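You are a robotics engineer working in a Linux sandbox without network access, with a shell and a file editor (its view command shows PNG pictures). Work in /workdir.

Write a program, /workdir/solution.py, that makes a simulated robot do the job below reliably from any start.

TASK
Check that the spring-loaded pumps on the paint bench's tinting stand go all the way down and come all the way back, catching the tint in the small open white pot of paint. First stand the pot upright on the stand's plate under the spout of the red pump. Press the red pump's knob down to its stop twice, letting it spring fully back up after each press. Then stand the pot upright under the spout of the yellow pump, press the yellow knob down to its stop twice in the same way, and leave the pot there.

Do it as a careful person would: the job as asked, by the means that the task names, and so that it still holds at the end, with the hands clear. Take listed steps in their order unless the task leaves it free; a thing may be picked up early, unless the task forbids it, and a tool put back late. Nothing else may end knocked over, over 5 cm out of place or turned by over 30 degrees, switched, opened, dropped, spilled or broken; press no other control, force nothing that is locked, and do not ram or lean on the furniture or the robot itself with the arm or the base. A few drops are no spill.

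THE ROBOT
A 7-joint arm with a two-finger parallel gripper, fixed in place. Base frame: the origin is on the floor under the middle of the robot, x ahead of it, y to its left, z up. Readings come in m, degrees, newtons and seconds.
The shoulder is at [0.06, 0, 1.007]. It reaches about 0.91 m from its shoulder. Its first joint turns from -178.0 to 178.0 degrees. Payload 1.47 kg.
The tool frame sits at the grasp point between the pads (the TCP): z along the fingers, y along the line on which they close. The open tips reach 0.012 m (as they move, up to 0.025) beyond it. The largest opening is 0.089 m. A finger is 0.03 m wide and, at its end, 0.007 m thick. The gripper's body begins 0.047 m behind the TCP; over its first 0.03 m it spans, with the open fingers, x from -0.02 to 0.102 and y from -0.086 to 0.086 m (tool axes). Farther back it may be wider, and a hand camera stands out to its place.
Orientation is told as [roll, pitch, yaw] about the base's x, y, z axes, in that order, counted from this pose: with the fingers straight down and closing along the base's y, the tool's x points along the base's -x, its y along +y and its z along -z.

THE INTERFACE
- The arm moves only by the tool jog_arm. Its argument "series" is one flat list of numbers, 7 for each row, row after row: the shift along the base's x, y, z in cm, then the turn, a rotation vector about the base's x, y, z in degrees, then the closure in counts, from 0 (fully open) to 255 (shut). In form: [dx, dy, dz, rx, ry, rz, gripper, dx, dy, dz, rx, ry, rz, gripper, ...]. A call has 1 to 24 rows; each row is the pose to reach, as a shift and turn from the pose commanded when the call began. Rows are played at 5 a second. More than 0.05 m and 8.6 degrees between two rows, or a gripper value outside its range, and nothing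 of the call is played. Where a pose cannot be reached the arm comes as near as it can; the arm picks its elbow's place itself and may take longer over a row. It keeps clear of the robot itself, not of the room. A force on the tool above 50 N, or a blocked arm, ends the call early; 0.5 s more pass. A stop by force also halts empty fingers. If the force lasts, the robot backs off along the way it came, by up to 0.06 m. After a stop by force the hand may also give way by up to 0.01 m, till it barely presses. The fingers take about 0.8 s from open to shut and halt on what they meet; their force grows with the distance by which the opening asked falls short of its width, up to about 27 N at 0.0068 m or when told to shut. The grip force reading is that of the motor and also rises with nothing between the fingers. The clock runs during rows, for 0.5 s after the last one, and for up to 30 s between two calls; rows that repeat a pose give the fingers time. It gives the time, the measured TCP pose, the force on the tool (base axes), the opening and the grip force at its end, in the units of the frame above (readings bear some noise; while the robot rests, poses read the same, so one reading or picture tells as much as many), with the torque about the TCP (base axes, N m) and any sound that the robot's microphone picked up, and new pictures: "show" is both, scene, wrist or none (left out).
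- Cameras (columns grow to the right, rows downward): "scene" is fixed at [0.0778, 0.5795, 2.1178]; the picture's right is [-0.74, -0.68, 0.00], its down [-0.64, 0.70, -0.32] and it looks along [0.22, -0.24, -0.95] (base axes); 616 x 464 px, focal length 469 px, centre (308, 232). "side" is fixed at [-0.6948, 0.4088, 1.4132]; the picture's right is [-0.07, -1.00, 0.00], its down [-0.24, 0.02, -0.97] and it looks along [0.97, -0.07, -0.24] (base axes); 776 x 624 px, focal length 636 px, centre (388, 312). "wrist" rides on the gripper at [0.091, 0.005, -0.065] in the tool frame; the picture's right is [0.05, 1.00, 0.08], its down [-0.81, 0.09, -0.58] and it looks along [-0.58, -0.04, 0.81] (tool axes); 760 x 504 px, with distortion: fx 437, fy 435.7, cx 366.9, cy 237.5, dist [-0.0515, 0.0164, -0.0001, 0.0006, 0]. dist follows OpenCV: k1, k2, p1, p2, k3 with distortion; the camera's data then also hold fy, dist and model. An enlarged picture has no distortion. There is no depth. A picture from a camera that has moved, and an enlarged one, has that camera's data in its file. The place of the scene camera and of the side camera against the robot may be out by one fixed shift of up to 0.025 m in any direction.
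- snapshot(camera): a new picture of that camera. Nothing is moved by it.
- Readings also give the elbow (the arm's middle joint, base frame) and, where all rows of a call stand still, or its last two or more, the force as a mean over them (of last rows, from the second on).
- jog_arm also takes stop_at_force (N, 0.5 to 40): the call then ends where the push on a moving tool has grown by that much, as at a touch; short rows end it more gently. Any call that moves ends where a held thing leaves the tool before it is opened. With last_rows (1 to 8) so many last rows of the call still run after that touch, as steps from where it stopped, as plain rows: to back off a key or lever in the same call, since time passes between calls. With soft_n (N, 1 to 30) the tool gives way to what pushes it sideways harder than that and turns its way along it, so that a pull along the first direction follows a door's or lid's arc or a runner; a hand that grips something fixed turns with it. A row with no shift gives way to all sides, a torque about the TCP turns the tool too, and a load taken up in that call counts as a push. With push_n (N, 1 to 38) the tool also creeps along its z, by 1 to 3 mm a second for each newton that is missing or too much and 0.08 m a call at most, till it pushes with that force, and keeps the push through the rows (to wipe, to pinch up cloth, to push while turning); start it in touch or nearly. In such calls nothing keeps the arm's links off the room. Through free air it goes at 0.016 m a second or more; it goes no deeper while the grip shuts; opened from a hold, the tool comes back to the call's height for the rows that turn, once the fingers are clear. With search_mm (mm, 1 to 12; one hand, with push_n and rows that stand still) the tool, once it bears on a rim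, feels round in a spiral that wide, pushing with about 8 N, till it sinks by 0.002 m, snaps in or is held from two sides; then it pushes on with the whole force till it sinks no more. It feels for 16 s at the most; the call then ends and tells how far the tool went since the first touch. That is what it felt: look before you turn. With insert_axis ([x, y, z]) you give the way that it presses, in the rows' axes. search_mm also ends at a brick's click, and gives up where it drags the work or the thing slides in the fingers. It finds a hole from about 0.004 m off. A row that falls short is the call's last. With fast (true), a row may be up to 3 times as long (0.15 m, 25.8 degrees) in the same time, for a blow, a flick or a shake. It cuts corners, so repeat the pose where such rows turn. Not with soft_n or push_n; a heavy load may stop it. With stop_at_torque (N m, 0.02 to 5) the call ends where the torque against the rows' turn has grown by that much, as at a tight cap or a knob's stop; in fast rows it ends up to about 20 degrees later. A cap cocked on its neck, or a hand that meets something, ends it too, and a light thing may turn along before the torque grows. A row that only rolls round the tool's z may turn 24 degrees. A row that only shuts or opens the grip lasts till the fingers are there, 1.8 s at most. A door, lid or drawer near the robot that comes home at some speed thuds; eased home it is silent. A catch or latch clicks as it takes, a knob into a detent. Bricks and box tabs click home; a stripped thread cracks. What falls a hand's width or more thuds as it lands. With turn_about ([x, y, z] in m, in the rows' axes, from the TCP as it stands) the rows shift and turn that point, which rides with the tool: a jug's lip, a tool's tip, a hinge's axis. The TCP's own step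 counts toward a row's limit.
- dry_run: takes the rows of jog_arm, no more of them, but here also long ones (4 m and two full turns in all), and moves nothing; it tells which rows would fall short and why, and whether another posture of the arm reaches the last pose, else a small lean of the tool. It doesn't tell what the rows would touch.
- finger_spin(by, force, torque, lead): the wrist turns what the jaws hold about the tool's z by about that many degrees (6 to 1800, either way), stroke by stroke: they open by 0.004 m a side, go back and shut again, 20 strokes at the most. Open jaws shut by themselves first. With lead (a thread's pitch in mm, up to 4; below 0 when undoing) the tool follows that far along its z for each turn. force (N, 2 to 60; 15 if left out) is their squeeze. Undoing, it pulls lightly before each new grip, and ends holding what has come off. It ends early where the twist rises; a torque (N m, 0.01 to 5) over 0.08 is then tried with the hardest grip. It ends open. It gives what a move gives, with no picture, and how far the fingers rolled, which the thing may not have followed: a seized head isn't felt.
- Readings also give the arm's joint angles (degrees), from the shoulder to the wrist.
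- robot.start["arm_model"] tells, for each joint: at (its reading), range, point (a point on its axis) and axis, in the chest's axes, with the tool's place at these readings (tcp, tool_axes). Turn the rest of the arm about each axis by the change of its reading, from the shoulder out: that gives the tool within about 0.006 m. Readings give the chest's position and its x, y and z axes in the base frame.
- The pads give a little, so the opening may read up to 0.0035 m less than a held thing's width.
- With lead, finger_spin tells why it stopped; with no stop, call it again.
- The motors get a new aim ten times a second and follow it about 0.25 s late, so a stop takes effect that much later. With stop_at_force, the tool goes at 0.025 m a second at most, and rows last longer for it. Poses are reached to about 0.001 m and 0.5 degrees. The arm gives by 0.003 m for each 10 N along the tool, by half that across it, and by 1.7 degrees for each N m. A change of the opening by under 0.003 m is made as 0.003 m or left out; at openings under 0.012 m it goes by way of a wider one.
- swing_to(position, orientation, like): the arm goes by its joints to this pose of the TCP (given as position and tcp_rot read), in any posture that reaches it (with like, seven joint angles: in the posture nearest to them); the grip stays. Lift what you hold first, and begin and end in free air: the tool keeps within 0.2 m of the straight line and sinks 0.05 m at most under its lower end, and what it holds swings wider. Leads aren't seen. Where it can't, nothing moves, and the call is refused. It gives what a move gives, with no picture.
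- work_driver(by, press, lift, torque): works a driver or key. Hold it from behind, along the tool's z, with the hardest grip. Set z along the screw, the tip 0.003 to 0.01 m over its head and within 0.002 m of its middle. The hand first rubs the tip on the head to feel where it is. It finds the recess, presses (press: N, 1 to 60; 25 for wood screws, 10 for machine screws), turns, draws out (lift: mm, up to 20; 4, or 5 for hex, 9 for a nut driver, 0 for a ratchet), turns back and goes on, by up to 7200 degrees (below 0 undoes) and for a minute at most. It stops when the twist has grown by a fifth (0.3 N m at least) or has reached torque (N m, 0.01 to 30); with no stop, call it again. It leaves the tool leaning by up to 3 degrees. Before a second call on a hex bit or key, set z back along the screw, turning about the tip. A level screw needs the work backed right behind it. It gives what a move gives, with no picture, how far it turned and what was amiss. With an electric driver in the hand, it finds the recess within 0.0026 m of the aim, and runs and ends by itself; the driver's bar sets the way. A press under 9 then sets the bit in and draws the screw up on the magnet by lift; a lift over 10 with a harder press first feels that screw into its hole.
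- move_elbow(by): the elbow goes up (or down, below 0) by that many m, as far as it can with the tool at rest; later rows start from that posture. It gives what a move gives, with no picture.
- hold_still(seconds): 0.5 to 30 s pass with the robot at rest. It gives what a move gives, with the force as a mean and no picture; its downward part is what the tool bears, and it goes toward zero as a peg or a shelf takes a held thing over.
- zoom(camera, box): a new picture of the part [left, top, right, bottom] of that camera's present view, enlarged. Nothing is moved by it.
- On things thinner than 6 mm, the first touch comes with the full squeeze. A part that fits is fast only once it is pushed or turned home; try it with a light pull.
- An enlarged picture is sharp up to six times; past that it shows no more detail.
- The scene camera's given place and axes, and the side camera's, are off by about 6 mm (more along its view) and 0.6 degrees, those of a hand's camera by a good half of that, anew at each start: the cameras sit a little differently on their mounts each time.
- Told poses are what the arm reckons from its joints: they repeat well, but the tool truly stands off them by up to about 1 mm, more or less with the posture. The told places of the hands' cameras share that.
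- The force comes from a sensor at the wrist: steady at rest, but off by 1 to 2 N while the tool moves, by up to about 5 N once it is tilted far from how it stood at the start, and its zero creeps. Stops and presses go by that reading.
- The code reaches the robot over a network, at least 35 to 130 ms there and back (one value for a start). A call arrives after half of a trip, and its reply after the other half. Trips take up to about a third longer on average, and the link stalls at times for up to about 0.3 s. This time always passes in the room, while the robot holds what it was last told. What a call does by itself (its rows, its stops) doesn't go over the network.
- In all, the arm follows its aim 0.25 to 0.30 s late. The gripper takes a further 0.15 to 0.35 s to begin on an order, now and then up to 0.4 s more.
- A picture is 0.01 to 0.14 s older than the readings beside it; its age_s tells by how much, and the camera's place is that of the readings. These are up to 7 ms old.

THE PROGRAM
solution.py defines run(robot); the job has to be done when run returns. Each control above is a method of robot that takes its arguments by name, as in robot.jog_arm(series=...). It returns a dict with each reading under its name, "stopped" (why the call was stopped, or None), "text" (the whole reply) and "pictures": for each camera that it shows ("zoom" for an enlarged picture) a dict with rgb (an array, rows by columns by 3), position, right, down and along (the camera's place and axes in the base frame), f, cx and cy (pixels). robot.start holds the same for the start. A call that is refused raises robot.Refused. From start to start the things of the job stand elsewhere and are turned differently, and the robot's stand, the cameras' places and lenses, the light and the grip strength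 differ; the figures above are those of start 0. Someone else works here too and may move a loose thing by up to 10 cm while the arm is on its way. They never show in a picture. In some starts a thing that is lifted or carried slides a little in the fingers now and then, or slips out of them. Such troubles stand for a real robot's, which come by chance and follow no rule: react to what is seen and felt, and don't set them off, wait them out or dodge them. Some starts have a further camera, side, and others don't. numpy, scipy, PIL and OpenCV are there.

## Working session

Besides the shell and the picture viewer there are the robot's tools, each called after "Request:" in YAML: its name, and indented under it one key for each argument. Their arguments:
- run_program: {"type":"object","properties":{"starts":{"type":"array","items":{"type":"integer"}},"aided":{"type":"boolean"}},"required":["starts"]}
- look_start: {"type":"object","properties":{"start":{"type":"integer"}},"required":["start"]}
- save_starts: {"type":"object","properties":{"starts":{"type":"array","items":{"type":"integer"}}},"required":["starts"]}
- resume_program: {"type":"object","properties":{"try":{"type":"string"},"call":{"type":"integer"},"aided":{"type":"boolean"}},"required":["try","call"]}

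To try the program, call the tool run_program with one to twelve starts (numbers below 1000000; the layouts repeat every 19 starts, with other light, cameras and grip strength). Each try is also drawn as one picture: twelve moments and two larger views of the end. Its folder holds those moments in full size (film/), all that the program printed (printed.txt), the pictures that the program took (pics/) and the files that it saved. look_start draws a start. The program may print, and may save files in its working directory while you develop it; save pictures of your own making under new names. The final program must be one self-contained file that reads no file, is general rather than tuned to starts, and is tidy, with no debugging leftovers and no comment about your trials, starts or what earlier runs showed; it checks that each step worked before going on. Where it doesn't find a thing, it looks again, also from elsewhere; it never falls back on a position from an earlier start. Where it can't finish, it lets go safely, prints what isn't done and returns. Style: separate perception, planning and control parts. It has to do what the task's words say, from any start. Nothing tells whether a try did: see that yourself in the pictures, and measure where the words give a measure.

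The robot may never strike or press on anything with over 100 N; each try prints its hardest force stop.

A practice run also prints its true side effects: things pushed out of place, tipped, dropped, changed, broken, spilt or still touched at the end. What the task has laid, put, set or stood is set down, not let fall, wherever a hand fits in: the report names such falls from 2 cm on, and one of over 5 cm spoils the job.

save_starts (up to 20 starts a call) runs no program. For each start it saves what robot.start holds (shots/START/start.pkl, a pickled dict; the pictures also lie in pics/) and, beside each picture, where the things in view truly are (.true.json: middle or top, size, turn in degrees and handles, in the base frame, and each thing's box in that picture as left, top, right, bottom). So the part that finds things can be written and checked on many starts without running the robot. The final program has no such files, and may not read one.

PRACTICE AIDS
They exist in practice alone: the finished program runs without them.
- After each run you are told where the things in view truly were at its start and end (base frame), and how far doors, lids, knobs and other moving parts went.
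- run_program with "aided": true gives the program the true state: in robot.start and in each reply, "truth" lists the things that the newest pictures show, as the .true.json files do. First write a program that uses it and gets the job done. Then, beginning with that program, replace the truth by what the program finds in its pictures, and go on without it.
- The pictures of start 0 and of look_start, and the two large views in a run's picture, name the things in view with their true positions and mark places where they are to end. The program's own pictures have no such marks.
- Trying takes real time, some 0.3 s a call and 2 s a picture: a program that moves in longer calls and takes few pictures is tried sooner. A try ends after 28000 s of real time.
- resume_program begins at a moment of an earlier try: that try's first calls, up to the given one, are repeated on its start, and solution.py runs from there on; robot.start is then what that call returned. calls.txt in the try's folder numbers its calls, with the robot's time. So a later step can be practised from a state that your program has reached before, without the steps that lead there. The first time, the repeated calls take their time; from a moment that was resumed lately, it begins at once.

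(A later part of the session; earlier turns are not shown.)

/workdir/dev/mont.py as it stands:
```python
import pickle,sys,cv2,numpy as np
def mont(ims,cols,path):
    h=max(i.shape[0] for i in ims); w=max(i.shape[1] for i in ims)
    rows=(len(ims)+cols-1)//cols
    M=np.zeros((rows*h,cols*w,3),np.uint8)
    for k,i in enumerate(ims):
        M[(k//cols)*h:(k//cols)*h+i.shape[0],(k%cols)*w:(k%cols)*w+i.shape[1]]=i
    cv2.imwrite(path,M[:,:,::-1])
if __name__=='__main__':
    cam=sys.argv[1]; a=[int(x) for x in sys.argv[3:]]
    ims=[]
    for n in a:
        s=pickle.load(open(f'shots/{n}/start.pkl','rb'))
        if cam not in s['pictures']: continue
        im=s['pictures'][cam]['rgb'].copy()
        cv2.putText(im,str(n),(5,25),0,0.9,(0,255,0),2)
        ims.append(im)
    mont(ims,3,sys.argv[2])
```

```bash
cd /workdir; ls runs/002_start0 runs/002_start0/*/; cut -c1-900 runs/002_start0/printed.txt | head -30; cat runs/002_start0/calls.txt | cut -c1-200; python3 - <<'E'
import sys; sys.path.insert(0,'dev')
from mont import mont
import cv2,glob
fs=sorted(glob.glob('runs/002_start0/pics/*zoom*.png')); print(fs)
mont([cv2.imread(f)[:,:,::-1] for f in fs],2,'dev/a.png')
E
```

```text
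runs/002_start0:
calls.txt
film
film.png
pics
printed.txt
solution.py

runs/002_start0/film/:
00_0s.png
01_0s.png
02_6s.png
03_6s.png
04_6s.png
05_6s.png
06_12s.png
07_12s.png
08_12s.png
09_12s.png
10_15s.png
11_15s.png

runs/002_start0/pics/:
000_scene.json
000_scene.png
000_side.json
000_side.png
000_wrist.json
000_wrist.png
001_zoom.json
001_zoom.png
002_zoom.json
002_zoom.png
003_zoom.json
003_zoom.png
004_zoom.json
004_zoom.png
[{'name': 'tinting pot', 'centre': [0.033, 0.553, 0.927], 'size': [0.09, 0.088, 0.09], 'yaw': -90.0, 'tilt': 0, 'foot_top_z': [0.882, 0.972]}, {'name': 'red tint stand', 'top': [0.321, 0.376, 0.897], 'size': [0.08, 0.08], 'yaw': -44.0}, {'name': 'red tint pump', 'centre': [0.399, 0.457, 1.187], 'handles': [[0.432, 0.491, 1.207]], 'moves': 'slides', 'axis': [0.0, 0.0, -1.0], 'now': -0.0, 'shut_open': [0.0, 0.013]}, {'name': 'yellow tint stand', 'top': [0.443, 0.258, 0.897], 'size': [0.08, 0.08], 'yaw': -44.0}, {'name': 'yellow tint pump', 'centre': [0.521, 0.339, 1.187], 'handles': [[0.554, 0.373, 1.207]], 'moves': 'slides', 'axis': [0.0, 0.0, -1.0], 'now': -0.0, 'shut_open': [0.0, 0.013]}, {'name': 'black tint pump', 'centre': [0.643, 0.221, 1.187], 'handles': [[0.676, 0.255, 1.207]], 'moves': 'slides', 'axis': [0.0, 0.0, -1.0], 'now': -0.0, 'shut_open': [0.0, 0.013]}]
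4.99 times; it has an f, cx and cy of its own {'position': array([-0.6948,  0.4088,  1.4132]), 'right': array([-0.0711, -0.9975,  0.    ]), 'down': array([-0.2359,  0.0168, -0.9716]), 'along': array([ 0.9692, -0.0691, -0.2365]), 'f': 3175.6, 'cx': 1156.8, 'cy': -873.6, 'age_s': 0.034, 'rgb': (624, 776, 3)}
2.77 times; it has an f, cx and cy of its own {'position': array([-0.6948,  0.4088,  1.4132]), 'right': array([-0.0711, -0.9975,  0.    ]), 'down': array([-0.2359,  0.0168, -0.9716]), 'along': array([ 0.9692, -0.0691, -0.2365]), 'f': 1764.2, 'cx': 586.3, 'cy': 249.6, 'age_s': 0.024, 'rgb': (624, 776, 3)}
7.03 times; it has an f, cx and cy of its own {'position': array([0.0778, 0.5795, 2.1178]), 'right': array([-0.7377, -0.6752,  0.    ]), 'down': array([-0.6395,  0.6987, -0.3207]), 'along': array([ 0.2165, -0.2365, -0.9472]), 'f': 3295.1, 'cx': 163.9, 'cy': -913.9, 'age_s': 0.032, 'rgb': (464, 616, 3)}
2.61 times; it has an f, cx and cy of its own {'position': array([0.0778, 0.5795, 2.1178]), 'right': array([-0.7377, -0.6752,  0.    ]), 'down': array([-0.6395,  0.6987, -0.3207]), 'along': array([ 0.2165, -0.2365, -0.9472]), 'f': 1221.8, 'cx': 487.9, 'cy': 195.5, 'age_s': 0.022, 'rgb': (464, 616, 3)}
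{'stopped': None, 'text': 'would fall short: row 2 (row 2: joint 4 at its end (1 is at the shoulder); short by 0.144 m and 0.0 degrees; no clear posture reaches the last pose from here; it does with the tool turned by [0.0, 15.0, 0.0] degrees about the base axes)', 'would fall short': 'row 2 (row 2: joint 4 at its end (1 is at the shoulder); short by 0.144 m and 0.0 degrees; no clear posture reaches the last pose from here; it does with the tool turned by [0.0, 15.0, 0.0] degrees about the base axes)', 'truth': [{'name': 'tinting pot', 'centre': [0.033, 0.553, 0.927], 'size': [0.09, 0.088, 0.09], 'yaw': -90.0, 'tilt': 0, 'foot_top_z': [0.882, 0.972]}, {'name': 'red tint stand', 'top': [0.321, 0.376, 0.897], 'size': [0.08, 0.08], 'yaw': -44.0}, {'name': 'red tint pump', 'centre': [0.399, 0.457, 1.187], 'handles': [[0.432, 0.491, 1.207]], 'moves': 'slides', 'axis': [0.0, 0.0, -1.0], 'now':
0 0.0888 0.0 1.6
25 0.08 0.1 3.2
50 0.072 0.1 4.8
100 0.0541 0.0 6.5
150 0.0368 0.1 8.3
200 0.0189 0.0 9.9
230 0.008 0.0 11.5
245 0.0028 0.0 13.5
255 0.0 21.6 14.8
{'stopped': None, 'text': "t: 14.8\nposition: [0.3146, 0.0819, 1.2297]\ntcp_rot: [0.0, 0.0, 0.0]\ncontact_force: [0.0, 0.0, -0.1]\nmean force: [0.01, -0.02, -0.03]\nwrist_torque: [0.0, 0.0, 0.0]\nwidth: 0.0\ngrasp_force: 21.6\njoint angles: [53.4, -33.7, -18.7, 100.1, -11.1, 111.8, -146.5]\nelbow: [0.0008, -0.1082, 1.278]\njoints allow a turn about the tool's z of: [300.0, -100.0]\nchest position: [-0.0001, 0.0001, 1.0069]\nchest axes: [[1.0, 0.0, 0.0], [0.0, 1.0, 0.0], [0.0, 0.0, 1.0]]", 't': 14.8, 'position': [0.3146, 0.0819, 1.2297], 'tcp_rot': [0.0, 0.0, 0.0], 'contact_force': [0.0, 0.0, -0.1], 'mean force': [0.01, -0.02, -0.03], 'wrist_torque': [0.0, 0.0, 0.0], 'width': 0.0, 'grasp_force': 21.6, 'joint angles': [53.4, -33.7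, -18.7, 100.1, -11.1, 111.8, -146.5], 'elbow': [0.0008, -0.1082, 1.278], "joints allow a turn about the tool's z of": [300.0, -100.0], 'chest position': [-0.0001
1 0.1 s zoom
2 0.2 s zoom
3 0.2 s zoom
4 0.3 s zoom
5 0.4 s dry_run
6 1.6 s jog_arm
7 3.2 s jog_arm
8 4.8 s jog_arm
9 6.5 s jog_arm
10 8.3 s jog_arm
11 9.9 s jog_arm
12 11.5 s jog_arm
13 13.5 s jog_arm
14 14.8 s jog_arm
['runs/002_start0/pics/001_zoom.png', 'runs/002_start0/pics/002_zoom.png', 'runs/002_start0/pics/003_zoom.png', 'runs/002_start0/pics/004_zoom.png']
```

View /workdir/dev/a.png

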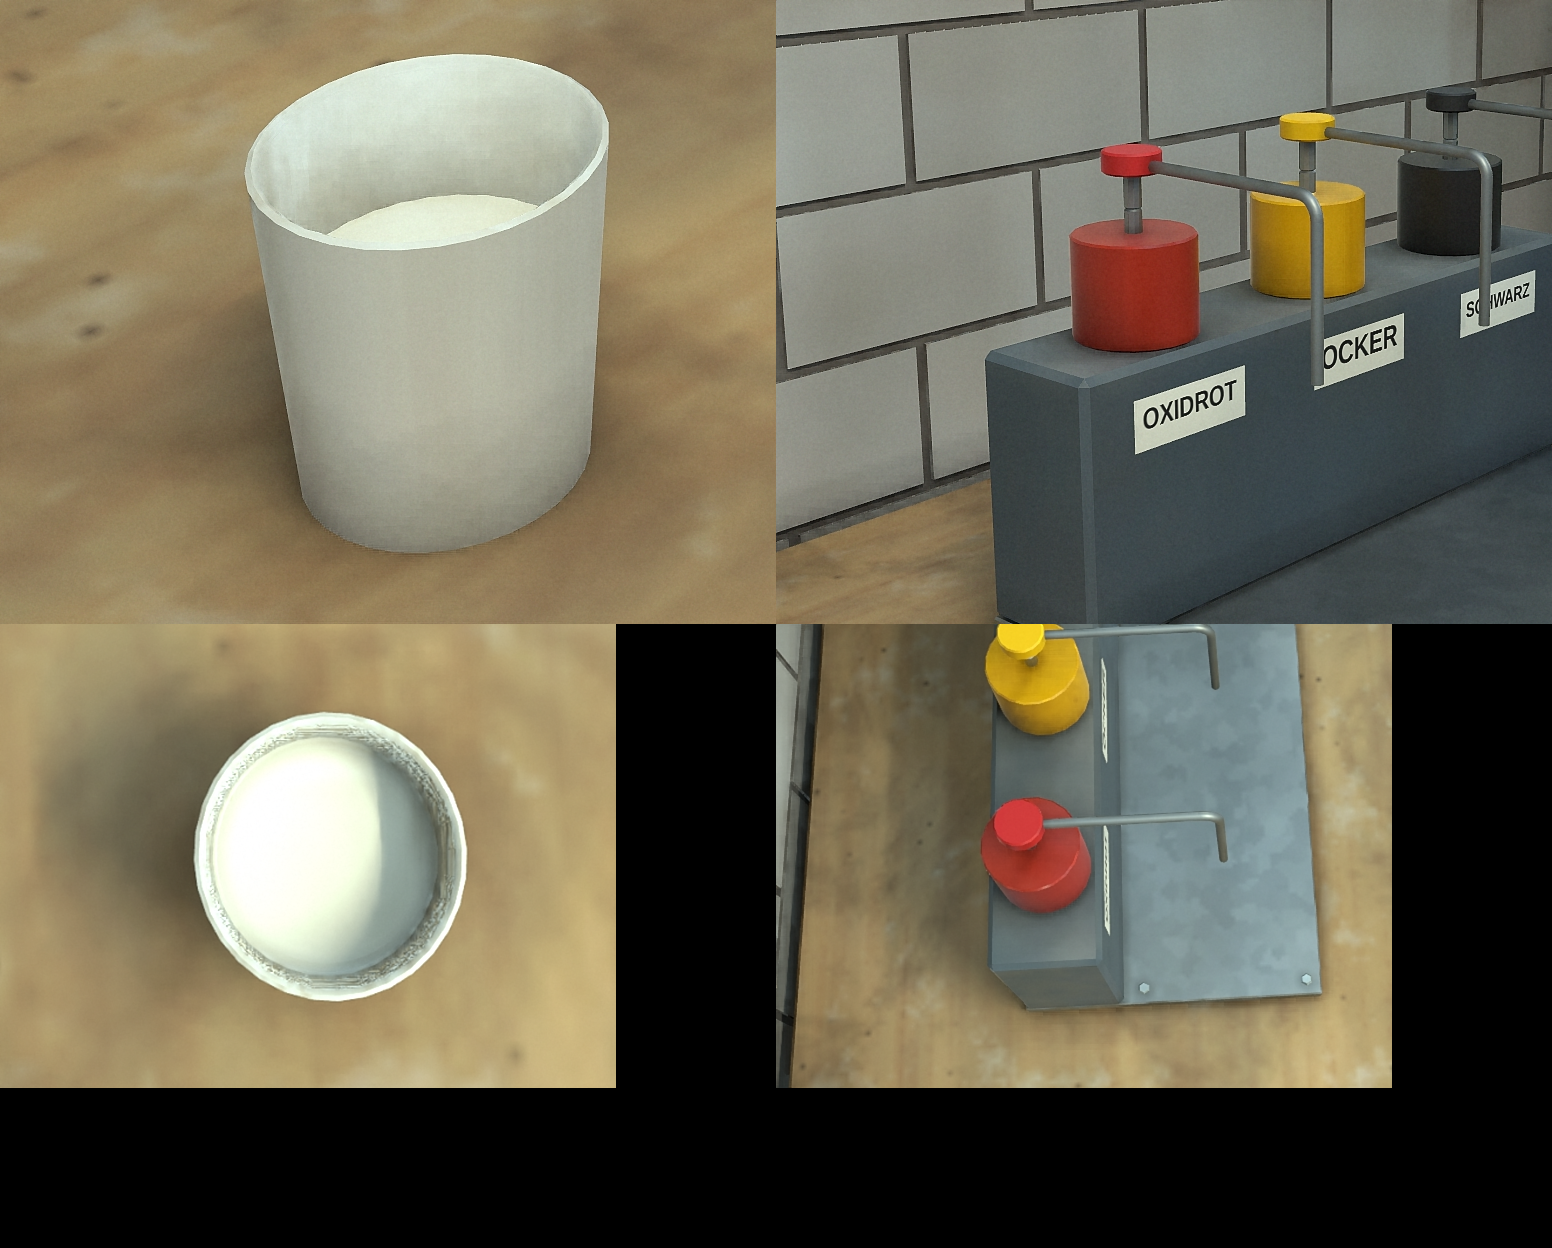

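```bash
cd /workdir; cat > dev/util.py <<'E'
import pickle,json,glob,numpy as np,cv2
def truth(n):
    T={}
    for f in glob.glob(f'/workdir/shots/{n}/pics/*.true.json'):
        for t in json.load(open(f))['things']: T[t['name']]=t
    return T
def start(n): return pickle.load(open(f'/workdir/shots/{n}/start.pkl','rb'))
def frame(T):
    r=np.array(T['red tint pump']['handles'][0]); y=np.array(T['yellow tint pump']['handles'][0])
    g=np.array(T['red tint stand']['top']); gy=np.array(T['yellow tint stand']['top'])
    a=(y-r)+(gy-g); a[2]=0; a/=np.linalg.norm(a); b=np.array([-a[1],a[0],0])
    o=g.copy()
    return o,np.array([a,b,[0,0,1]])   # origin red goal on plate; x to yellow, y to wall
def ray(c,u,v):
    fy=c.get('fy',c['f'])
    K=np.array([[c['f'],0,c['cx']],[0,fy,c['cy']],[0,0,1]])
    p=cv2.undistortPoints(np.array([[[u,v]]],float),K,np.array(c.get('dist',np.zeros(5)),float))[0,0]
    d=p[0]*np.array(c['right'])+p[1]*np.array(c['down'])+np.array(c['along'])
    return np.array(c['position']),d/np.linalg.norm(d)
def tri(rays):
    A=np.zeros((3,3));b=np.zeros(3)
    for o,d in rays:
        M=np.eye(3)-np.outer(d,d);A+=M;b+=M@o
    return np.linalg.solve(A,b)
def sray(n,cam,u,v):
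    o,R=frame(truth(n)); p,d=ray(start(n)['pictures'][cam],u,v)
    return R@(p-o),R@d
def load(path):
    c=json.load(open(path[:-4]+'.json')); c={k:(np.array(v) if isinstance(v,list) else v) for k,v in c.items()}
    c['rgb']=np.ascontiguousarray(cv2.imread(path)[:,:,::-1]); return c
E
python3 - <<'E'
import sys; sys.path.insert(0,'dev')
from util import *
np.set_printoptions(precision=3,suppress=True)
for n in range(19):
    T=truth(n); o,R=frame(T)
    print(n,'pot',R@(np.array(T['tinting pot']['centre'])-o),'shoulder',R@(np.array([.06,0,1.007])-o),'tcp',R@(np.array(start(n)['position'])-o),'cam',R@(start(n)['pictures']['scene']['position']-o))
def at(r,ax,val): o,d=r; return o+d*(val-o[ax])/d[ax]
print('spout tip',at(sray(2,'side',1119-776,406),0,0), at(sray(1,'side',296,381),0,0),at(sray(3,'side',1906-1552,402),0,0))
print('spout top',at(sray(2,'side',1100-776,337),0,0))
print('knob top',at(sray(2,'side',1004-776,337),0,0))
print('shelf far front corner',tri([sray(1,'side',309,90),sray(2,'side',999-776,100),sray(3,'side',2084-1552,39),sray(6,'side',498,710-624),sray(12,'side',1921-1552,717-624)]))
for u,v in ((329,299),(318,128),(213,305)): print('plate',at(sray(0,'scene',u,v),2,0))
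for u,v in ((398,460),(358,100),(125,420),(155,10)): print('bench',at(sray(0,'scene',u,v),2,-.015))
for u,v in ((203,288),(244,288)): print('block',at(sray(0,'scene',u,v),2,.19))
print('blocktop',tri([sray(1,'side',211,400),sray(2,'side',1046-776,446),sray(0,'side',287,361),sray(0,'scene',244,288)]))
print('cup',at(sray(0,'scene',158,362),2,.08),at(sray(3,'scene',162,762-464),2,.08))
print('stick',tri([sray(0,'scene',104,361),sray(0,'side',115,348)]))
E
```

```text
0 pot [-0.33  -0.073  0.03 ] shoulder [ 0.074 -0.452  0.11 ] tcp [ 0.2   -0.216  0.333] cam [-0.316 -0.023  1.221]
1 pot [-0.255 -0.188  0.03 ] shoulder [ 0.068 -0.494  0.118] tcp [-0.087 -0.276  0.34 ] cam [-0.053  0.119  1.224]
2 pot [-0.194 -0.045  0.03 ] shoulder [ 0.1   -0.478  0.12 ] tcp [ 0.322 -0.33   0.343] cam [0.113 0.08  1.179]
3 pot [-0.224  0.096  0.03 ] shoulder [-0.011 -0.507  0.114] tcp [-0.234 -0.361  0.336] cam [-0.119 -0.167  1.225]
4 pot [-0.122 -0.114  0.03 ] shoulder [ 0.07  -0.471  0.117] tcp [-0.077 -0.249  0.34 ] cam [-0.17  -0.24   1.183]
5 pot [-0.359 -0.097  0.031] shoulder [ 0.014 -0.476  0.115] tcp [-0.219 -0.347  0.338] cam [-0.372  0.019  1.218]
6 pot [-0.326 -0.146  0.031] shoulder [ 0.047 -0.461  0.111] tcp [ 0.036 -0.194  0.334] cam [-0.2    0.225  1.197]
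7 pot [-0.417 -0.165  0.03 ] shoulder [ 0.109 -0.457  0.102] tcp [ 0.064 -0.194  0.324] cam [-0.43  -0.293  1.228]
8 pot [-0.244 -0.02   0.03 ] shoulder [ 0.014 -0.486  0.117] tcp [-0.214 -0.348  0.339] cam [-0.331  0.098  1.166]
9 pot [-0.133 -0.171  0.03 ] shoulder [ 0.069 -0.529  0.107] tcp [-0.08  -0.308  0.33 ] cam [0.208 0.034 1.196]
10 pot [-0.053 -0.141  0.03 ] shoulder [ 0.004 -0.533  0.117] tcp [-0.218 -0.383  0.34 ] cam [ 0.164 -0.223  1.208]
11 pot [-0.199 -0.017  0.03 ] shoulder [-0.008 -0.461  0.12 ] tcp [-0.231 -0.315  0.342] cam [-0.197  0.152  1.17 ]
12 pot [-0.066 -0.15   0.03 ] shoulder [ 0.1   -0.449  0.119] tcp [ 0.229 -0.215  0.342] cam [ 0.312 -0.01   1.169]
13 pot [-0.329 -0.024  0.03 ] shoulder [ 0.013 -0.521  0.113] tcp [-0.125 -0.293  0.336] cam [-0.157  0.239  1.187]
14 pot [-0.03  -0.143  0.03 ] shoulder [ 0.061 -0.5    0.106] tcp [-0.08  -0.273  0.329] cam [ 0.296 -0.268  1.165]
15 pot [-0.321 -0.14   0.03 ] shoulder [ 0.017 -0.463  0.108] tcp [ 0.018 -0.196  0.331] cam [ 0.063 -0.031  1.247]
16 pot [-0.275 -0.088  0.03 ] shoulder [ 0.072 -0.52   0.117] tcp [-0.083 -0.303  0.339] cam [-0.013 -0.13   1.239]
17 pot [-0.239 -0.123  0.03 ] shoulder [ 0.052 -0.508  0.119] tcp [-0.184 -0.384  0.342] cam [-0.095  0.078  1.222]
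18 pot [-0.247 -0.083  0.03 ] shoulder [ 0.027 -0.508  0.117] tcp [-0.111 -0.279  0.339] cam [-0.134 -0.096  1.224]
spout tip [ 0.    -0.012  0.187] [ 0.    -0.006  0.184] [ 0.    -0.001  0.186]
spout top [0.    0.013 0.3  ]
knob top [0.    0.149 0.309]
shelf far front corner [0.792 0.103 0.697]
plate [-0.092 -0.092  0.   ]
plate [ 0.42  -0.097  0.   ]
plate [-0.09   0.212  0.   ]
bench [-0.486 -0.228 -0.015]
bench [ 0.52  -0.228 -0.015]
bench [-0.357  0.429 -0.015]
bench [ 0.908  0.411 -0.015]
block [-0.085  0.198  0.19 ]
block [-0.091  0.107  0.19 ]
blocktop [-0.087  0.103  0.183]
cup [-0.231  0.325  0.08 ] [-0.225  0.21   0.08 ]
stick [-0.227  0.408  0.18 ]
```

Request:
save_starts:
  starts: [20,21,22,23,24,25,26,27,28,29,30,31,32,33,34,35,36,37,38,39]

```text
shots/20: start.pkl, pics/000_scene.true.json, pics/000_wrist.true.json, pics/000_side.true.json
shots/21: start.pkl, pics/000_scene.true.json, pics/000_wrist.true.json, pics/000_side.true.json
shots/22: start.pkl, pics/000_scene.true.json, pics/000_wrist.true.json, pics/000_side.true.json
shots/23: start.pkl, pics/000_scene.true.json, pics/000_wrist.true.json, pics/000_side.true.json
shots/24: start.pkl, pics/000_scene.true.json, pics/000_wrist.true.json, pics/000_side.true.json
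shots/25: start.pkl, pics/000_scene.true.json, pics/000_wrist.true.json, pics/000_side.true.json
shots/26: start.pkl, pics/000_scene.true.json, pics/000_wrist.true.json, pics/000_side.true.json
shots/27: start.pkl, pics/000_scene.true.json, pics/000_wrist.true.json, pics/000_side.true.json
shots/28: start.pkl, pics/000_scene.true.json, pics/000_wrist.true.json, pics/000_side.true.json
shots/29: start.pkl, pics/000_scene.true.json, pics/000_wrist.true.json, pics/000_side.true.json
shots/30: start.pkl, pics/000_scene.true.json, pics/000_wrist.true.json, pics/000_side.true.json
shots/31: start.pkl, pics/000_scene.true.json, pics/000_wrist.true.json, pics/000_side.true.json
shots/32: start.pkl, pics/000_scene.true.json, pics/000_wrist.true.json, pics/000_side.true.json
shots/33: start.pkl, pics/000_scene.true.json, pics/000_wrist.true.json, pics/000_side.true.json
shots/34: start.pkl, pics/000_scene.true.json, pics/000_wrist.true.json, pics/000_side.true.json
shots/35: start.pkl, pics/000_scene.true.json, pics/000_wrist.true.json, pics/000_side.true.json
shots/36: start.pkl, pics/000_scene.true.json, pics/000_wrist.true.json, pics/000_side.true.json
shots/37: start.pkl, pics/000_scene.true.json, pics/000_wrist.true.json, pics/000_side.true.json
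shots/38: start.pkl, pics/000_scene.true.json, pics/000_wrist.true.json, pics/000_side.true.json
shots/39: start.pkl, pics/000_scene.true.json, pics/000_wrist.true.json, pics/000_side.true.json
```

Request:
save_starts:
  starts: [500040,500041,500042,500043,500044,500045,500046,500047,500048,500049,500050,500051,500052,500053,500054,500055,500056,500057,500058,500059]

```text
shots/500040: start.pkl, pics/000_scene.true.json, pics/000_wrist.true.json, pics/000_side.true.json
shots/500041: start.pkl, pics/000_scene.true.json, pics/000_wrist.true.json, pics/000_side.true.json
shots/500042: start.pkl, pics/000_scene.true.json, pics/000_wrist.true.json, pics/000_side.true.json
shots/500043: start.pkl, pics/000_scene.true.json, pics/000_wrist.true.json, pics/000_side.true.json
shots/500044: start.pkl, pics/000_scene.true.json, pics/000_wrist.true.json, pics/000_side.true.json
shots/500045: start.pkl, pics/000_scene.true.json, pics/000_wrist.true.json, pics/000_side.true.json
shots/500046: start.pkl, pics/000_scene.true.json, pics/000_wrist.true.json, pics/000_side.true.json
shots/500047: start.pkl, pics/000_scene.true.json, pics/000_wrist.true.json, pics/000_side.true.json
shots/500048: start.pkl, pics/000_scene.true.json, pics/000_wrist.true.json, pics/000_side.true.json
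shots/500049: start.pkl, pics/000_scene.true.json, pics/000_wrist.true.json, pics/000_side.true.json
shots/500050: start.pkl, pics/000_scene.true.json, pics/000_wrist.true.json, pics/000_side.true.json
shots/500051: start.pkl, pics/000_scene.true.json, pics/000_wrist.true.json, pics/000_side.true.json
shots/500052: start.pkl, pics/000_scene.true.json, pics/000_wrist.true.json, pics/000_side.true.json
shots/500053: start.pkl, pics/000_scene.true.json, pics/000_wrist.true.json, pics/000_side.true.json
shots/500054: start.pkl, pics/000_scene.true.json, pics/000_wrist.true.json, pics/000_side.true.json
shots/500055: start.pkl, pics/000_scene.true.json, pics/000_wrist.true.json, pics/000_side.true.json
shots/500056: start.pkl, pics/000_scene.true.json, pics/000_wrist.true.json, pics/000_side.true.json
shots/500057: start.pkl, pics/000_scene.true.json, pics/000_wrist.true.json, pics/000_side.true.json
shots/500058: start.pkl, pics/000_scene.true.json, pics/000_wrist.true.json, pics/000_side.true.json
shots/500059: start.pkl, pics/000_scene.true.json, pics/000_wrist.true.json, pics/000_side.true.json
```

```bash
cd /workdir; python3 - <<'E'
import sys,os; sys.path.insert(0,'dev')
from util import *
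np.set_printoptions(precision=3,suppress=True)
for n in sorted(int(x) for x in os.listdir('shots'))[20:]:
    T=truth(n); o,R=frame(T); s=start(n); w=s['pictures']['wrist']
    print(n,n%19,R@(np.array(T['tinting pot']['centre'])-o),T['tinting pot']['size'],o[2],R@(np.array(T['red tint pump']['handles'][0])-o),w['f'],w['position']-s['position'],w['along'])
E
python3 dev/mont.py wrist dev/a.png 3 4 6 7 12 15 17 25 26
```

```text
20 1 [-0.255 -0.188  0.03 ] [0.09, 0.088, 0.09] 0.889 [-0.     0.159  0.31 ] 465.6 [-0.093 -0.004  0.069] [ 0.464  0.002 -0.886]
21 2 [-0.194 -0.045  0.03 ] [0.09, 0.088, 0.09] 0.887 [0.   0.16 0.31] 478.9 [-0.088 -0.006  0.069] [ 0.544  0.048 -0.838]
22 3 [-0.224  0.096  0.03 ] [0.09, 0.088, 0.09] 0.893 [-0.    0.16  0.31] 502.6 [-0.087 -0.005  0.066] [ 0.566 -0.066 -0.822]
23 4 [-0.122 -0.114  0.03 ] [0.09, 0.088, 0.09] 0.89 [0.   0.16 0.31] 486.6 [-0.085 -0.     0.069] [ 0.57  -0.013 -0.822]
24 5 [-0.359 -0.097  0.031] [0.09, 0.088, 0.09] 0.892 [0.    0.159 0.31 ] 500.0 [-0.092 -0.002  0.066] [ 0.549  0.042 -0.835]
25 6 [-0.326 -0.146  0.031] [0.09, 0.088, 0.09] 0.896 [-0.001  0.16   0.311] 478.6 [-0.086 -0.     0.068] [ 0.527  0.023 -0.85 ]
26 7 [-0.417 -0.165  0.03 ] [0.09, 0.088, 0.09] 0.905 [0.   0.16 0.31] 468.6 [-0.09   0.003  0.065] [ 0.481 -0.048 -0.875]
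27 8 [-0.244 -0.02   0.03 ] [0.09, 0.088, 0.09] 0.89 [0.    0.161 0.31 ] 466.8 [-0.089  0.002  0.067] [ 0.459 -0.061 -0.886]
28 9 [-0.133 -0.171  0.03 ] [0.09, 0.088, 0.09] 0.9 [-0.001  0.161  0.31 ] 430.7 [-0.092  0.005  0.067] [ 0.542 -0.047 -0.839]
29 10 [-0.053 -0.141  0.03 ] [0.09, 0.088, 0.09] 0.89 [-0.     0.159  0.31 ] 449.8 [-0.092  0.001  0.067] [ 0.583  0.063 -0.81 ]
30 11 [-0.199 -0.017  0.03 ] [0.09, 0.088, 0.09] 0.887 [-0.001  0.16   0.31 ] 448.2 [-0.085  0.003  0.064] [ 0.53   0.019 -0.848]
31 12 [-0.066 -0.15   0.03 ] [0.09, 0.088, 0.09] 0.888 [-0.    0.16  0.31] 452.4 [-0.087  0.006  0.069] [ 0.548 -0.009 -0.836]
32 13 [-0.329 -0.024  0.03 ] [0.09, 0.088, 0.09] 0.894 [0.   0.16 0.31] 474.0 [-0.094  0.005  0.069] [ 0.463  0.059 -0.884]
33 14 [-0.03  -0.143  0.03 ] [0.09, 0.088, 0.09] 0.901 [0.   0.16 0.31] 492.1 [-0.089  0.003  0.07 ] [ 0.479 -0.025 -0.877]
34 15 [-0.321 -0.14   0.03 ] [0.09, 0.088, 0.09] 0.899 [0.   0.16 0.31] 453.3 [-0.088  0.005  0.07 ] [ 0.546  0.052 -0.836]
35 16 [-0.275 -0.088  0.03 ] [0.09, 0.088, 0.09] 0.89 [0.   0.16 0.31] 486.7 [-0.09  -0.002  0.069] [ 0.532  0.054 -0.845]
36 17 [-0.239 -0.123  0.03 ] [0.09, 0.088, 0.09] 0.888 [-0.001  0.16   0.31 ] 470.8 [-0.092  0.004  0.069] [ 0.5   -0.069 -0.863]
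37 18 [-0.247 -0.083  0.03 ] [0.09, 0.088, 0.09] 0.89 [-0.001  0.16   0.31 ] 483.7 [-0.086 -0.003  0.07 ] [ 0.569  0.007 -0.823]
38 0 [-0.33  -0.073  0.03 ] [0.09, 0.088, 0.09] 0.897 [-0.    0.16  0.31] 471.8 [-0.085 -0.004  0.068] [ 0.582  0.013 -0.813]
39 1 [-0.255 -0.188  0.03 ] [0.09, 0.088, 0.09] 0.889 [-0.     0.159  0.31 ] 471.1 [-0.086 -0.001  0.065] [ 0.455  0.006 -0.891]
500040 17 [-0.239 -0.123  0.03 ] [0.09, 0.088, 0.09] 0.888 [-0.001  0.16   0.31 ] 491.7 [-0.086 -0.004  0.068] [ 0.528 -0.063 -0.847]
500041 18 [-0.247 -0.083  0.03 ] [0.09, 0.088, 0.09] 0.89 [-0.001  0.16   0.31 ] 448.9 [-0.093 -0.003  0.068] [ 0.581 -0.    -0.814]
500042 0 [-0.33  -0.073  0.03 ] [0.09, 0.088, 0.09] 0.897 [-0.    0.16  0.31] 516.0 [-0.093  0.002  0.069] [ 0.547  0.009 -0.837]
500043 1 [-0.255 -0.188  0.03 ] [0.09, 0.088, 0.09] 0.889 [-0.     0.159  0.31 ] 478.3 [-0.092  0.006  0.067] [ 0.503 -0.008 -0.864]
500044 2 [-0.194 -0.045  0.03 ] [0.09, 0.088, 0.09] 0.887 [0.   0.16 0.31] 481.5 [-0.09   0.004  0.063] [ 0.447  0.031 -0.894]
500045 3 [-0.224  0.096  0.03 ] [0.09, 0.088, 0.09] 0.893 [-0.    0.16  0.31] 437.4 [-0.093  0.003  0.069] [ 0.555  0.062 -0.83 ]
500046 4 [-0.122 -0.114  0.03 ] [0.09, 0.088, 0.09] 0.89 [0.   0.16 0.31] 506.5 [-0.088 -0.002  0.065] [ 0.502  0.065 -0.862]
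500047 5 [-0.359 -0.097  0.031] [0.09, 0.088, 0.09] 0.892 [0.    0.159 0.31 ] 499.8 [-0.091 -0.003  0.065] [ 0.582  0.01  -0.814]
500048 6 [-0.326 -0.146  0.031] [0.09, 0.088, 0.09] 0.896 [-0.001  0.16   0.311] 416.9 [-0.092  0.004  0.069] [ 0.443 -0.014 -0.897]
500049 7 [-0.417 -0.165  0.03 ] [0.09, 0.088, 0.09] 0.905 [0.   0.16 0.31] 490.1 [-0.092  0.001  0.066] [ 0.443  0.054 -0.895]
500050 8 [-0.244 -0.02   0.03 ] [0.09, 0.088, 0.09] 0.89 [0.    0.161 0.31 ] 438.2 [-0.089  0.005  0.065] [ 0.563 -0.04  -0.826]
500051 9 [-0.133 -0.171  0.03 ] [0.09, 0.088, 0.09] 0.9 [-0.001  0.161  0.31 ] 505.5 [-0.095  0.     0.068] [ 0.459  0.026 -0.888]
500052 10 [-0.053 -0.141  0.03 ] [0.09, 0.088, 0.09] 0.89 [-0.     0.159  0.31 ] 486.3 [-0.092  0.001  0.065] [ 0.485  0.015 -0.874]
500053 11 [-0.199 -0.017  0.03 ] [0.09, 0.088, 0.09] 0.887 [-0.001  0.16   0.31 ] 486.2 [-0.083  0.002  0.064] [ 0.552 -0.013 -0.834]
500054 12 [-0.066 -0.15   0.03 ] [0.09, 0.088, 0.09] 0.888 [-0.    0.16  0.31] 510.9 [-0.087 -0.001  0.064] [ 0.523  0.024 -0.852]
500055 13 [-0.329 -0.024  0.03 ] [0.09, 0.088, 0.09] 0.894 [0.   0.16 0.31] 516.6 [-0.086 -0.     0.064] [ 0.533 -0.067 -0.843]
500056 14 [-0.03  -0.143  0.03 ] [0.09, 0.088, 0.09] 0.901 [0.   0.16 0.31] 433.1 [-0.09   0.002  0.067] [ 0.545  0.005 -0.839]
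500057 15 [-0.321 -0.14   0.03 ] [0.09, 0.088, 0.09] 0.899 [0.   0.16 0.31] 478.3 [-0.091  0.005  0.068] [ 0.591 -0.026 -0.806]
500058 16 [-0.275 -0.088  0.03 ] [0.09, 0.088, 0.09] 0.89 [0.   0.16 0.31] 494.6 [-0.092  0.005  0.068] [ 0.574 -0.059 -0.817]
500059 17 [-0.239 -0.123  0.03 ] [0.09, 0.088, 0.09] 0.888 [-0.001  0.16   0.31 ] 475.5 [-0.091 -0.002  0.065] [ 0.574 -0.029 -0.819]
```

View /workdir/dev/a.png

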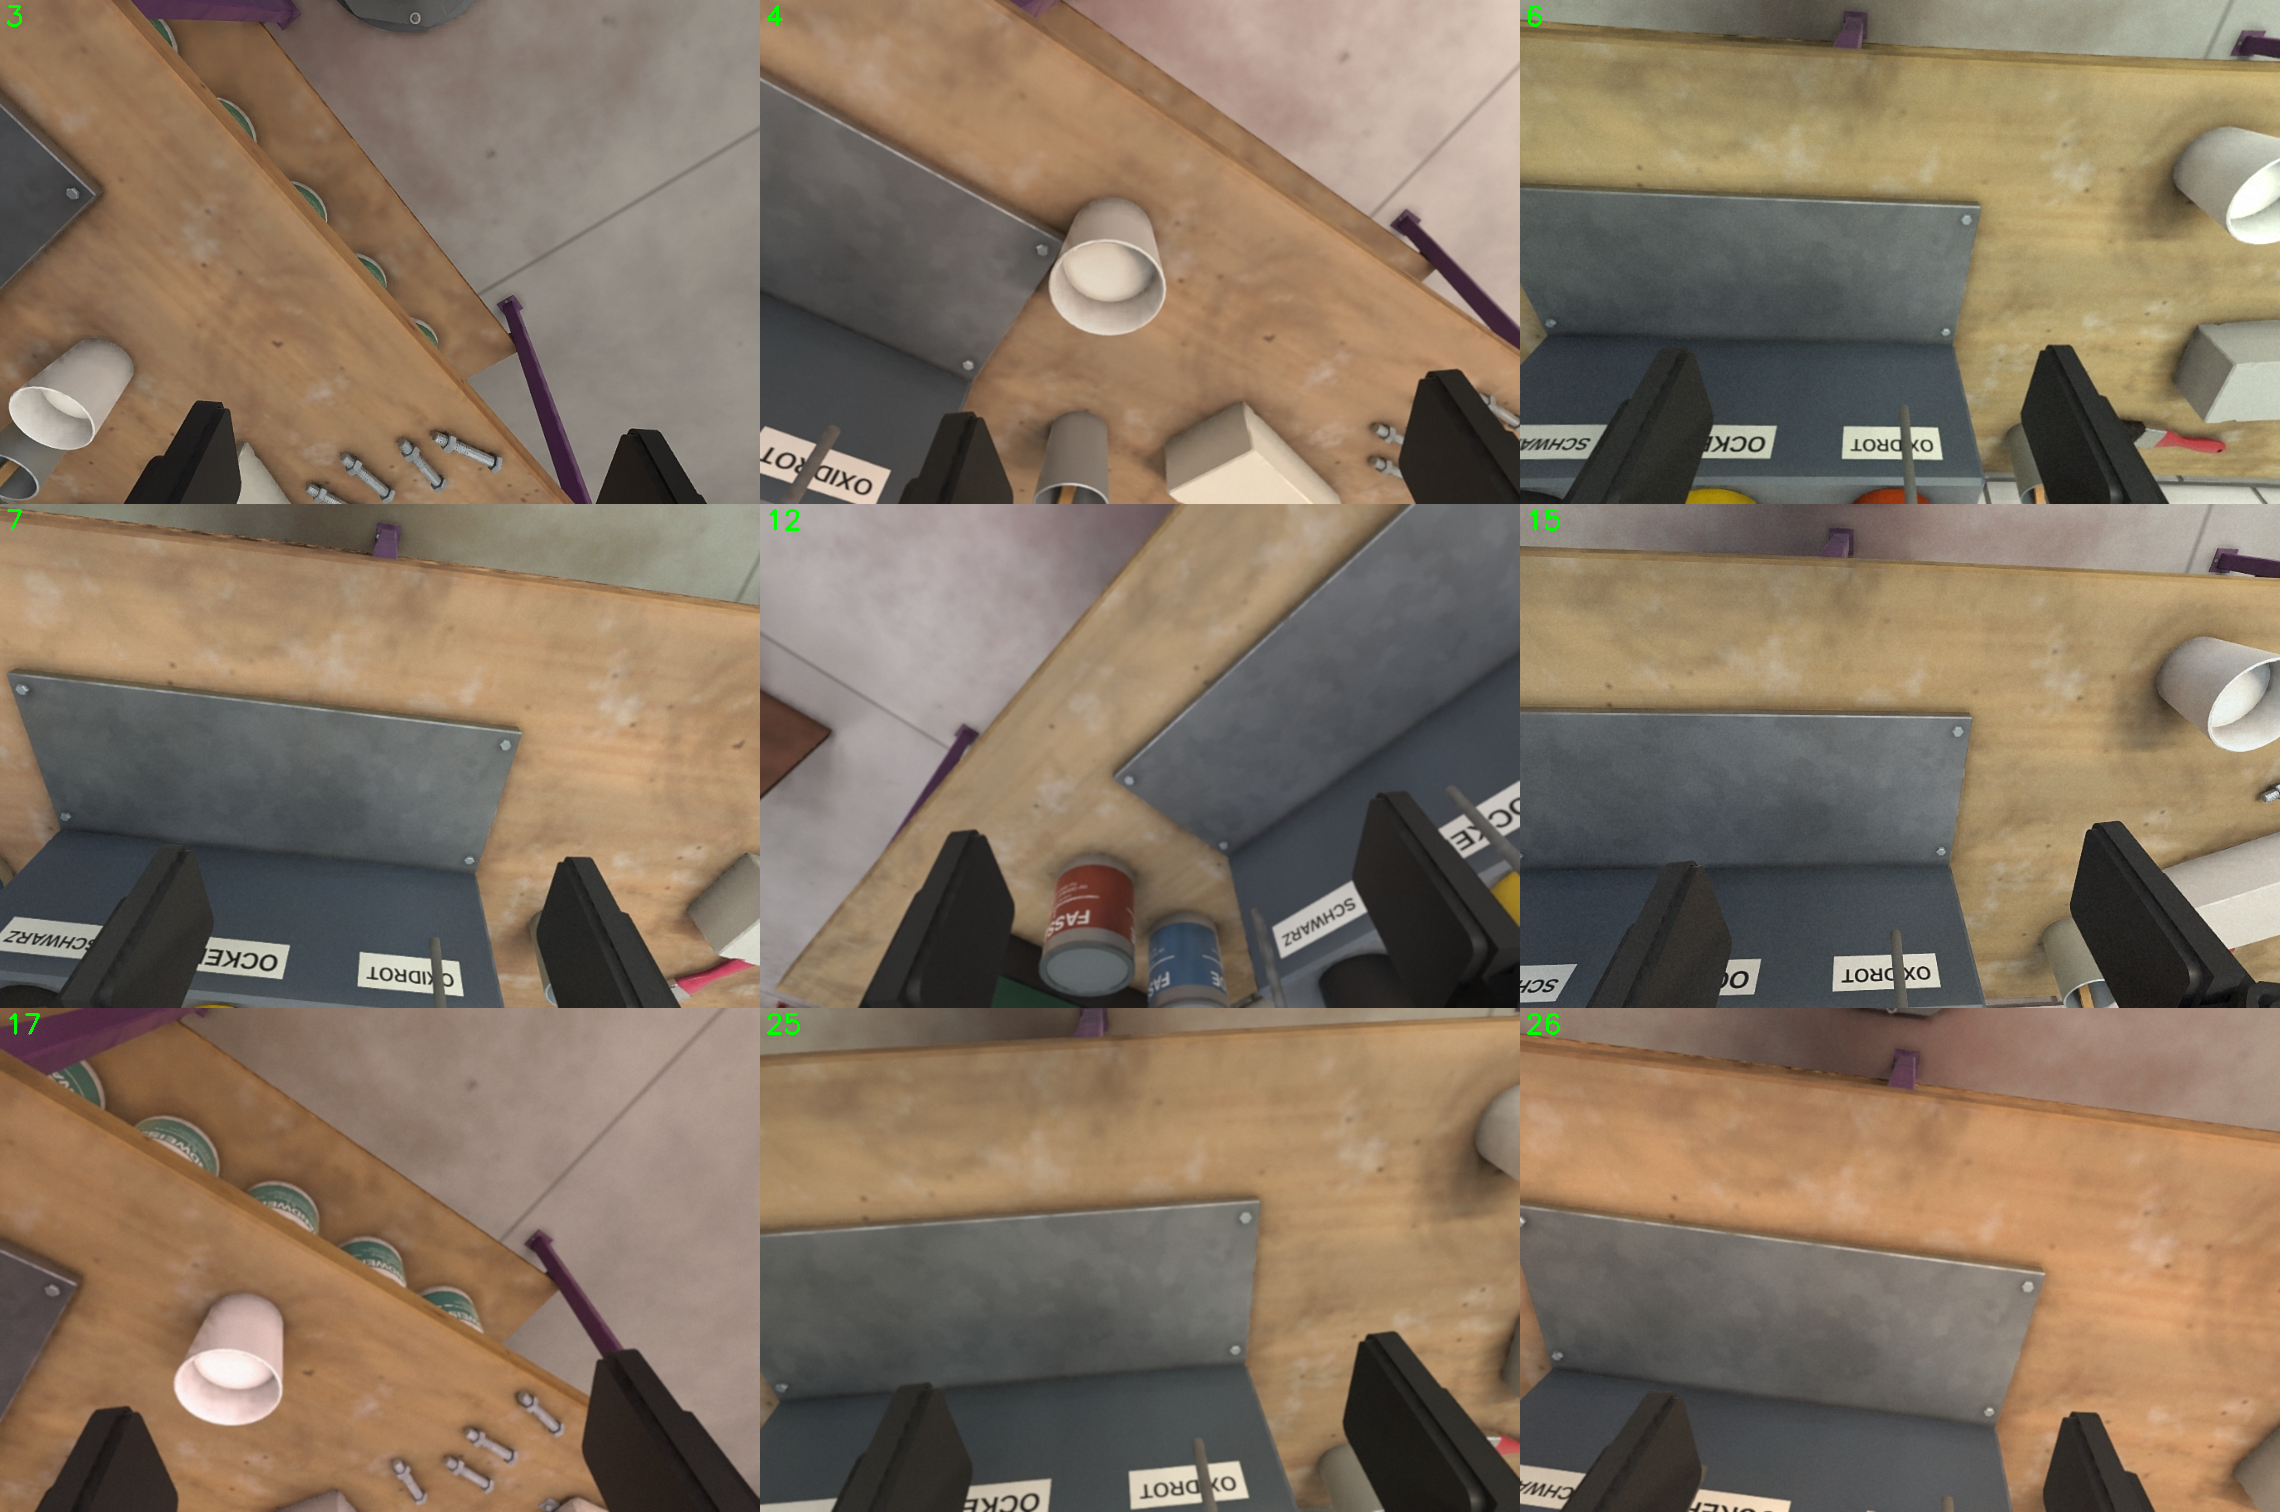

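```bash
cd /workdir; cat > solution.py <<'E'
import numpy as np
from scipy.spatial.transform import Rotation as Rot
from scipy.optimize import least_squares
np.set_printoptions(precision=4,suppress=True,linewidth=200)
UP=np.array([0,0,1.]); R0=np.diag([-1.,1,-1]); SH=np.array([.06,0,1.007])
def rz(a): return Rot.from_euler('z',a,degrees=True).as_matrix()
def tool(head,lean=0,side=0):
    return rz(head)@Rot.from_euler('x',side,degrees=True).as_matrix()@Rot.from_euler('y',-lean,degrees=True).as_matrix()@R0
def bearing(p): return np.degrees(np.arctan2(p[1],p[0]-.06))
class Arm:
    def __init__(s,r): s.r=r; s.o=r.start; s.g=0; s.m=r.start['arm_model']; s.ch=np.array(r.start['chest position'])
    @property
    def p(s): return np.array(s.o['position'])
    @property
    def R(s): return Rot.from_euler('xyz',s.o['tcp_rot'],degrees=True).as_matrix()@R0
    def fk(s,q):
        m=s.m; p=np.array(m['tcp']); R=np.array(m['tool_axes']).T
        for i in range(6,-1,-1):
            Q=Rot.from_rotvec(np.array(m['axis'][i])*np.radians(q[i]-m['at'][i])).as_matrix()
            p=Q@(p-m['point'][i])+m['point'][i]; R=Q@R
        return p+s.ch,R
    def ik(s,p,R):
        q0=np.array([bearing(p),-10,0,80,0,90,-110.])
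        def f(q):
            a,B=s.fk(q); return np.r_[(a-p)*1000,Rot.from_matrix(B@R.T).as_rotvec(degrees=True)*5,q[2]*.1,(q-q0)*.005]
        lo,hi=np.array(s.m['range']).T
        return least_squares(f,q0,bounds=(lo,hi)).x
    def log(s,tag):
        o=s.o; T={t['name']:t for t in o.get('truth',[])}; pot=T.get('tinting pot',{})
        print(tag,o['t'],o['stopped'],o['position'],o['tcp_rot'],'F',o.get('mean force',o['contact_force']),'T',o['wrist_torque'],'w',o['width'],o['grasp_force'],'q',o['joint angles'],'pot',pot.get('centre'),pot.get('tilt'),[t['now'] for t in T.values() if 'now' in t],[ (k,o[k]) for k in o if 'sound' in k or 'heard' in k])
    def swing(s,p,R):
        q=s.ik(p,R); print('ik',q)
        s.o=s.r.swing_to(position=list(map(float,p)),orientation=list(map(float,Rot.from_matrix(R@R0).as_euler('xyz',degrees=True))),like=list(map(float,q))); s.log('swing')
    def go(s,p,R=None,v=.15,g=None,**k):
        R=s.R if R is None else R
        if g is not None: s.g=g
        d=np.array(p)-s.p; w=Rot.from_matrix(R@s.R.T).as_rotvec(degrees=True)
        n=int(np.clip(np.ceil(max(np.linalg.norm(d)/(v*.2),np.linalg.norm(w)/7.5)*1.5),2,24))
        u=np.arange(1,n+1)/n; u=3*u*u-2*u**3
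        s.o=s.r.jog_arm(series=[float(x) for a in u for x in [*(d*a*100),*(w*a),s.g]],**k); s.log('go')
    def grip(s,g,**k):
        s.g=g; s.o=s.r.jog_arm(series=[0,0,0,0,0,0,g]*3,**k); s.log('grip')
def zoom(robot,cam,p,h):
    c=robot.start['pictures'][cam]
    d=np.array(p)-c['position']; z=d@c['along']
    u=c['cx']+c['f']*(d@c['right'])/z; v=c['cy']+c['f']*(d@c['down'])/z
    r=h*c['f']/z; H,W=c['rgb'].shape[:2]
    robot.zoom(camera=cam,box=[int(max(0,u-r)),int(max(0,v-r)),int(min(W,u+r)),int(min(H,v+r))])
def run(robot):
    T={t['name']:t for t in robot.start['truth']}
    A=Arm(robot)
    kr=np.array(T['red tint pump']['handles'][0]); ky=np.array(T['yellow tint pump']['handles'][0])
    gr=np.array(T['red tint stand']['top']); gy=np.array(T['yellow tint stand']['top'])
    yaw=np.degrees(np.arctan2(*(ky-kr)[1::-1])); S=rz(yaw); fw=yaw+90
    W=lambda *a: gr+S@np.array(a)
    A.swing(W(-.08,-.14,.42),tool(fw-35,15)); robot.snapshot(camera='wrist')
    A.go(W(-.05,0.0,.40),tool(fw-85,10)); robot.snapshot(camera='wrist')
    rim=np.array(T['tinting pot']['centre'])+[0,0,.045]
    LEAN=35
    def grasp(rim,h):
        R=tool(h,LEAN,5)
        c=rim+rz(h)@[0,-.0425,-.010]
        return c-R[:,2]*.012,R
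    h=bearing(rim)-35
    p,R=grasp(rim,h)
    A.go(W(-.15,-.14,.40),tool(fw-35,15))
    A.go(p+UP*.12,tool(h,10),show='wrist')
    A.go(p+UP*.05,R,g=150,show='wrist')
    A.go(p,R,stop_at_force=5,show='wrist')
    A.grip(255,show='wrist'); zoom(robot,'side',rim,.1)
    A.go(p+UP*.03,R,v=.05); A.grip(255,show='both'); zoom(robot,'side',rim,.1)
    h2=fw-35
    p2,R2=grasp(gr+UP*.09,h2)
    A.go(p2+UP*.015+S@[-.06,-.09,0],R2,v=.1,show='both')
    A.go(p2+UP*.015,R2,v=.06,show='both'); zoom(robot,'side',gr+UP*.13,.2)
    for i in range(7):
        A.go(A.p-UP*.003,R2,v=.02); 
        if A.o['contact_force'][2]>1: break
    A.grip(150,show='both'); zoom(robot,'scene',gr+UP*.13,.2)
    A.go(A.p+UP*.035+rz(h2)@[-.012,0,0],R2,v=.05,show='both'); zoom(robot,'side',gr+UP*.13,.2)
    A.go(A.p+UP*.02+S@[-.05,-.09,0],R2,show='both')
    A.go(W(0,-.12,.36),tool(fw-45,10,0),show='wrist')
    Rp=tool(fw-100,0,12)
    pp=kr-Rp[:,2]*.025
    A.go(pp+UP*.025,Rp,g=255,show='both'); robot.snapshot(camera='side'); zoom(robot,'side',kr,.1)
    A.go(pp+UP*.008,Rp)
    for i in range(20):
        A.o=robot.jog_arm(series=[0,0,-.2,0,0,0,255]*3); A.log('press')
        if A.o['contact_force'][2]>38: break
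    zoom(robot,'side',kr,.1); robot.snapshot(camera='wrist')
    A.go(pp+UP*.025,Rp,v=.03,show='both')
E
```

```text
(no output)
```

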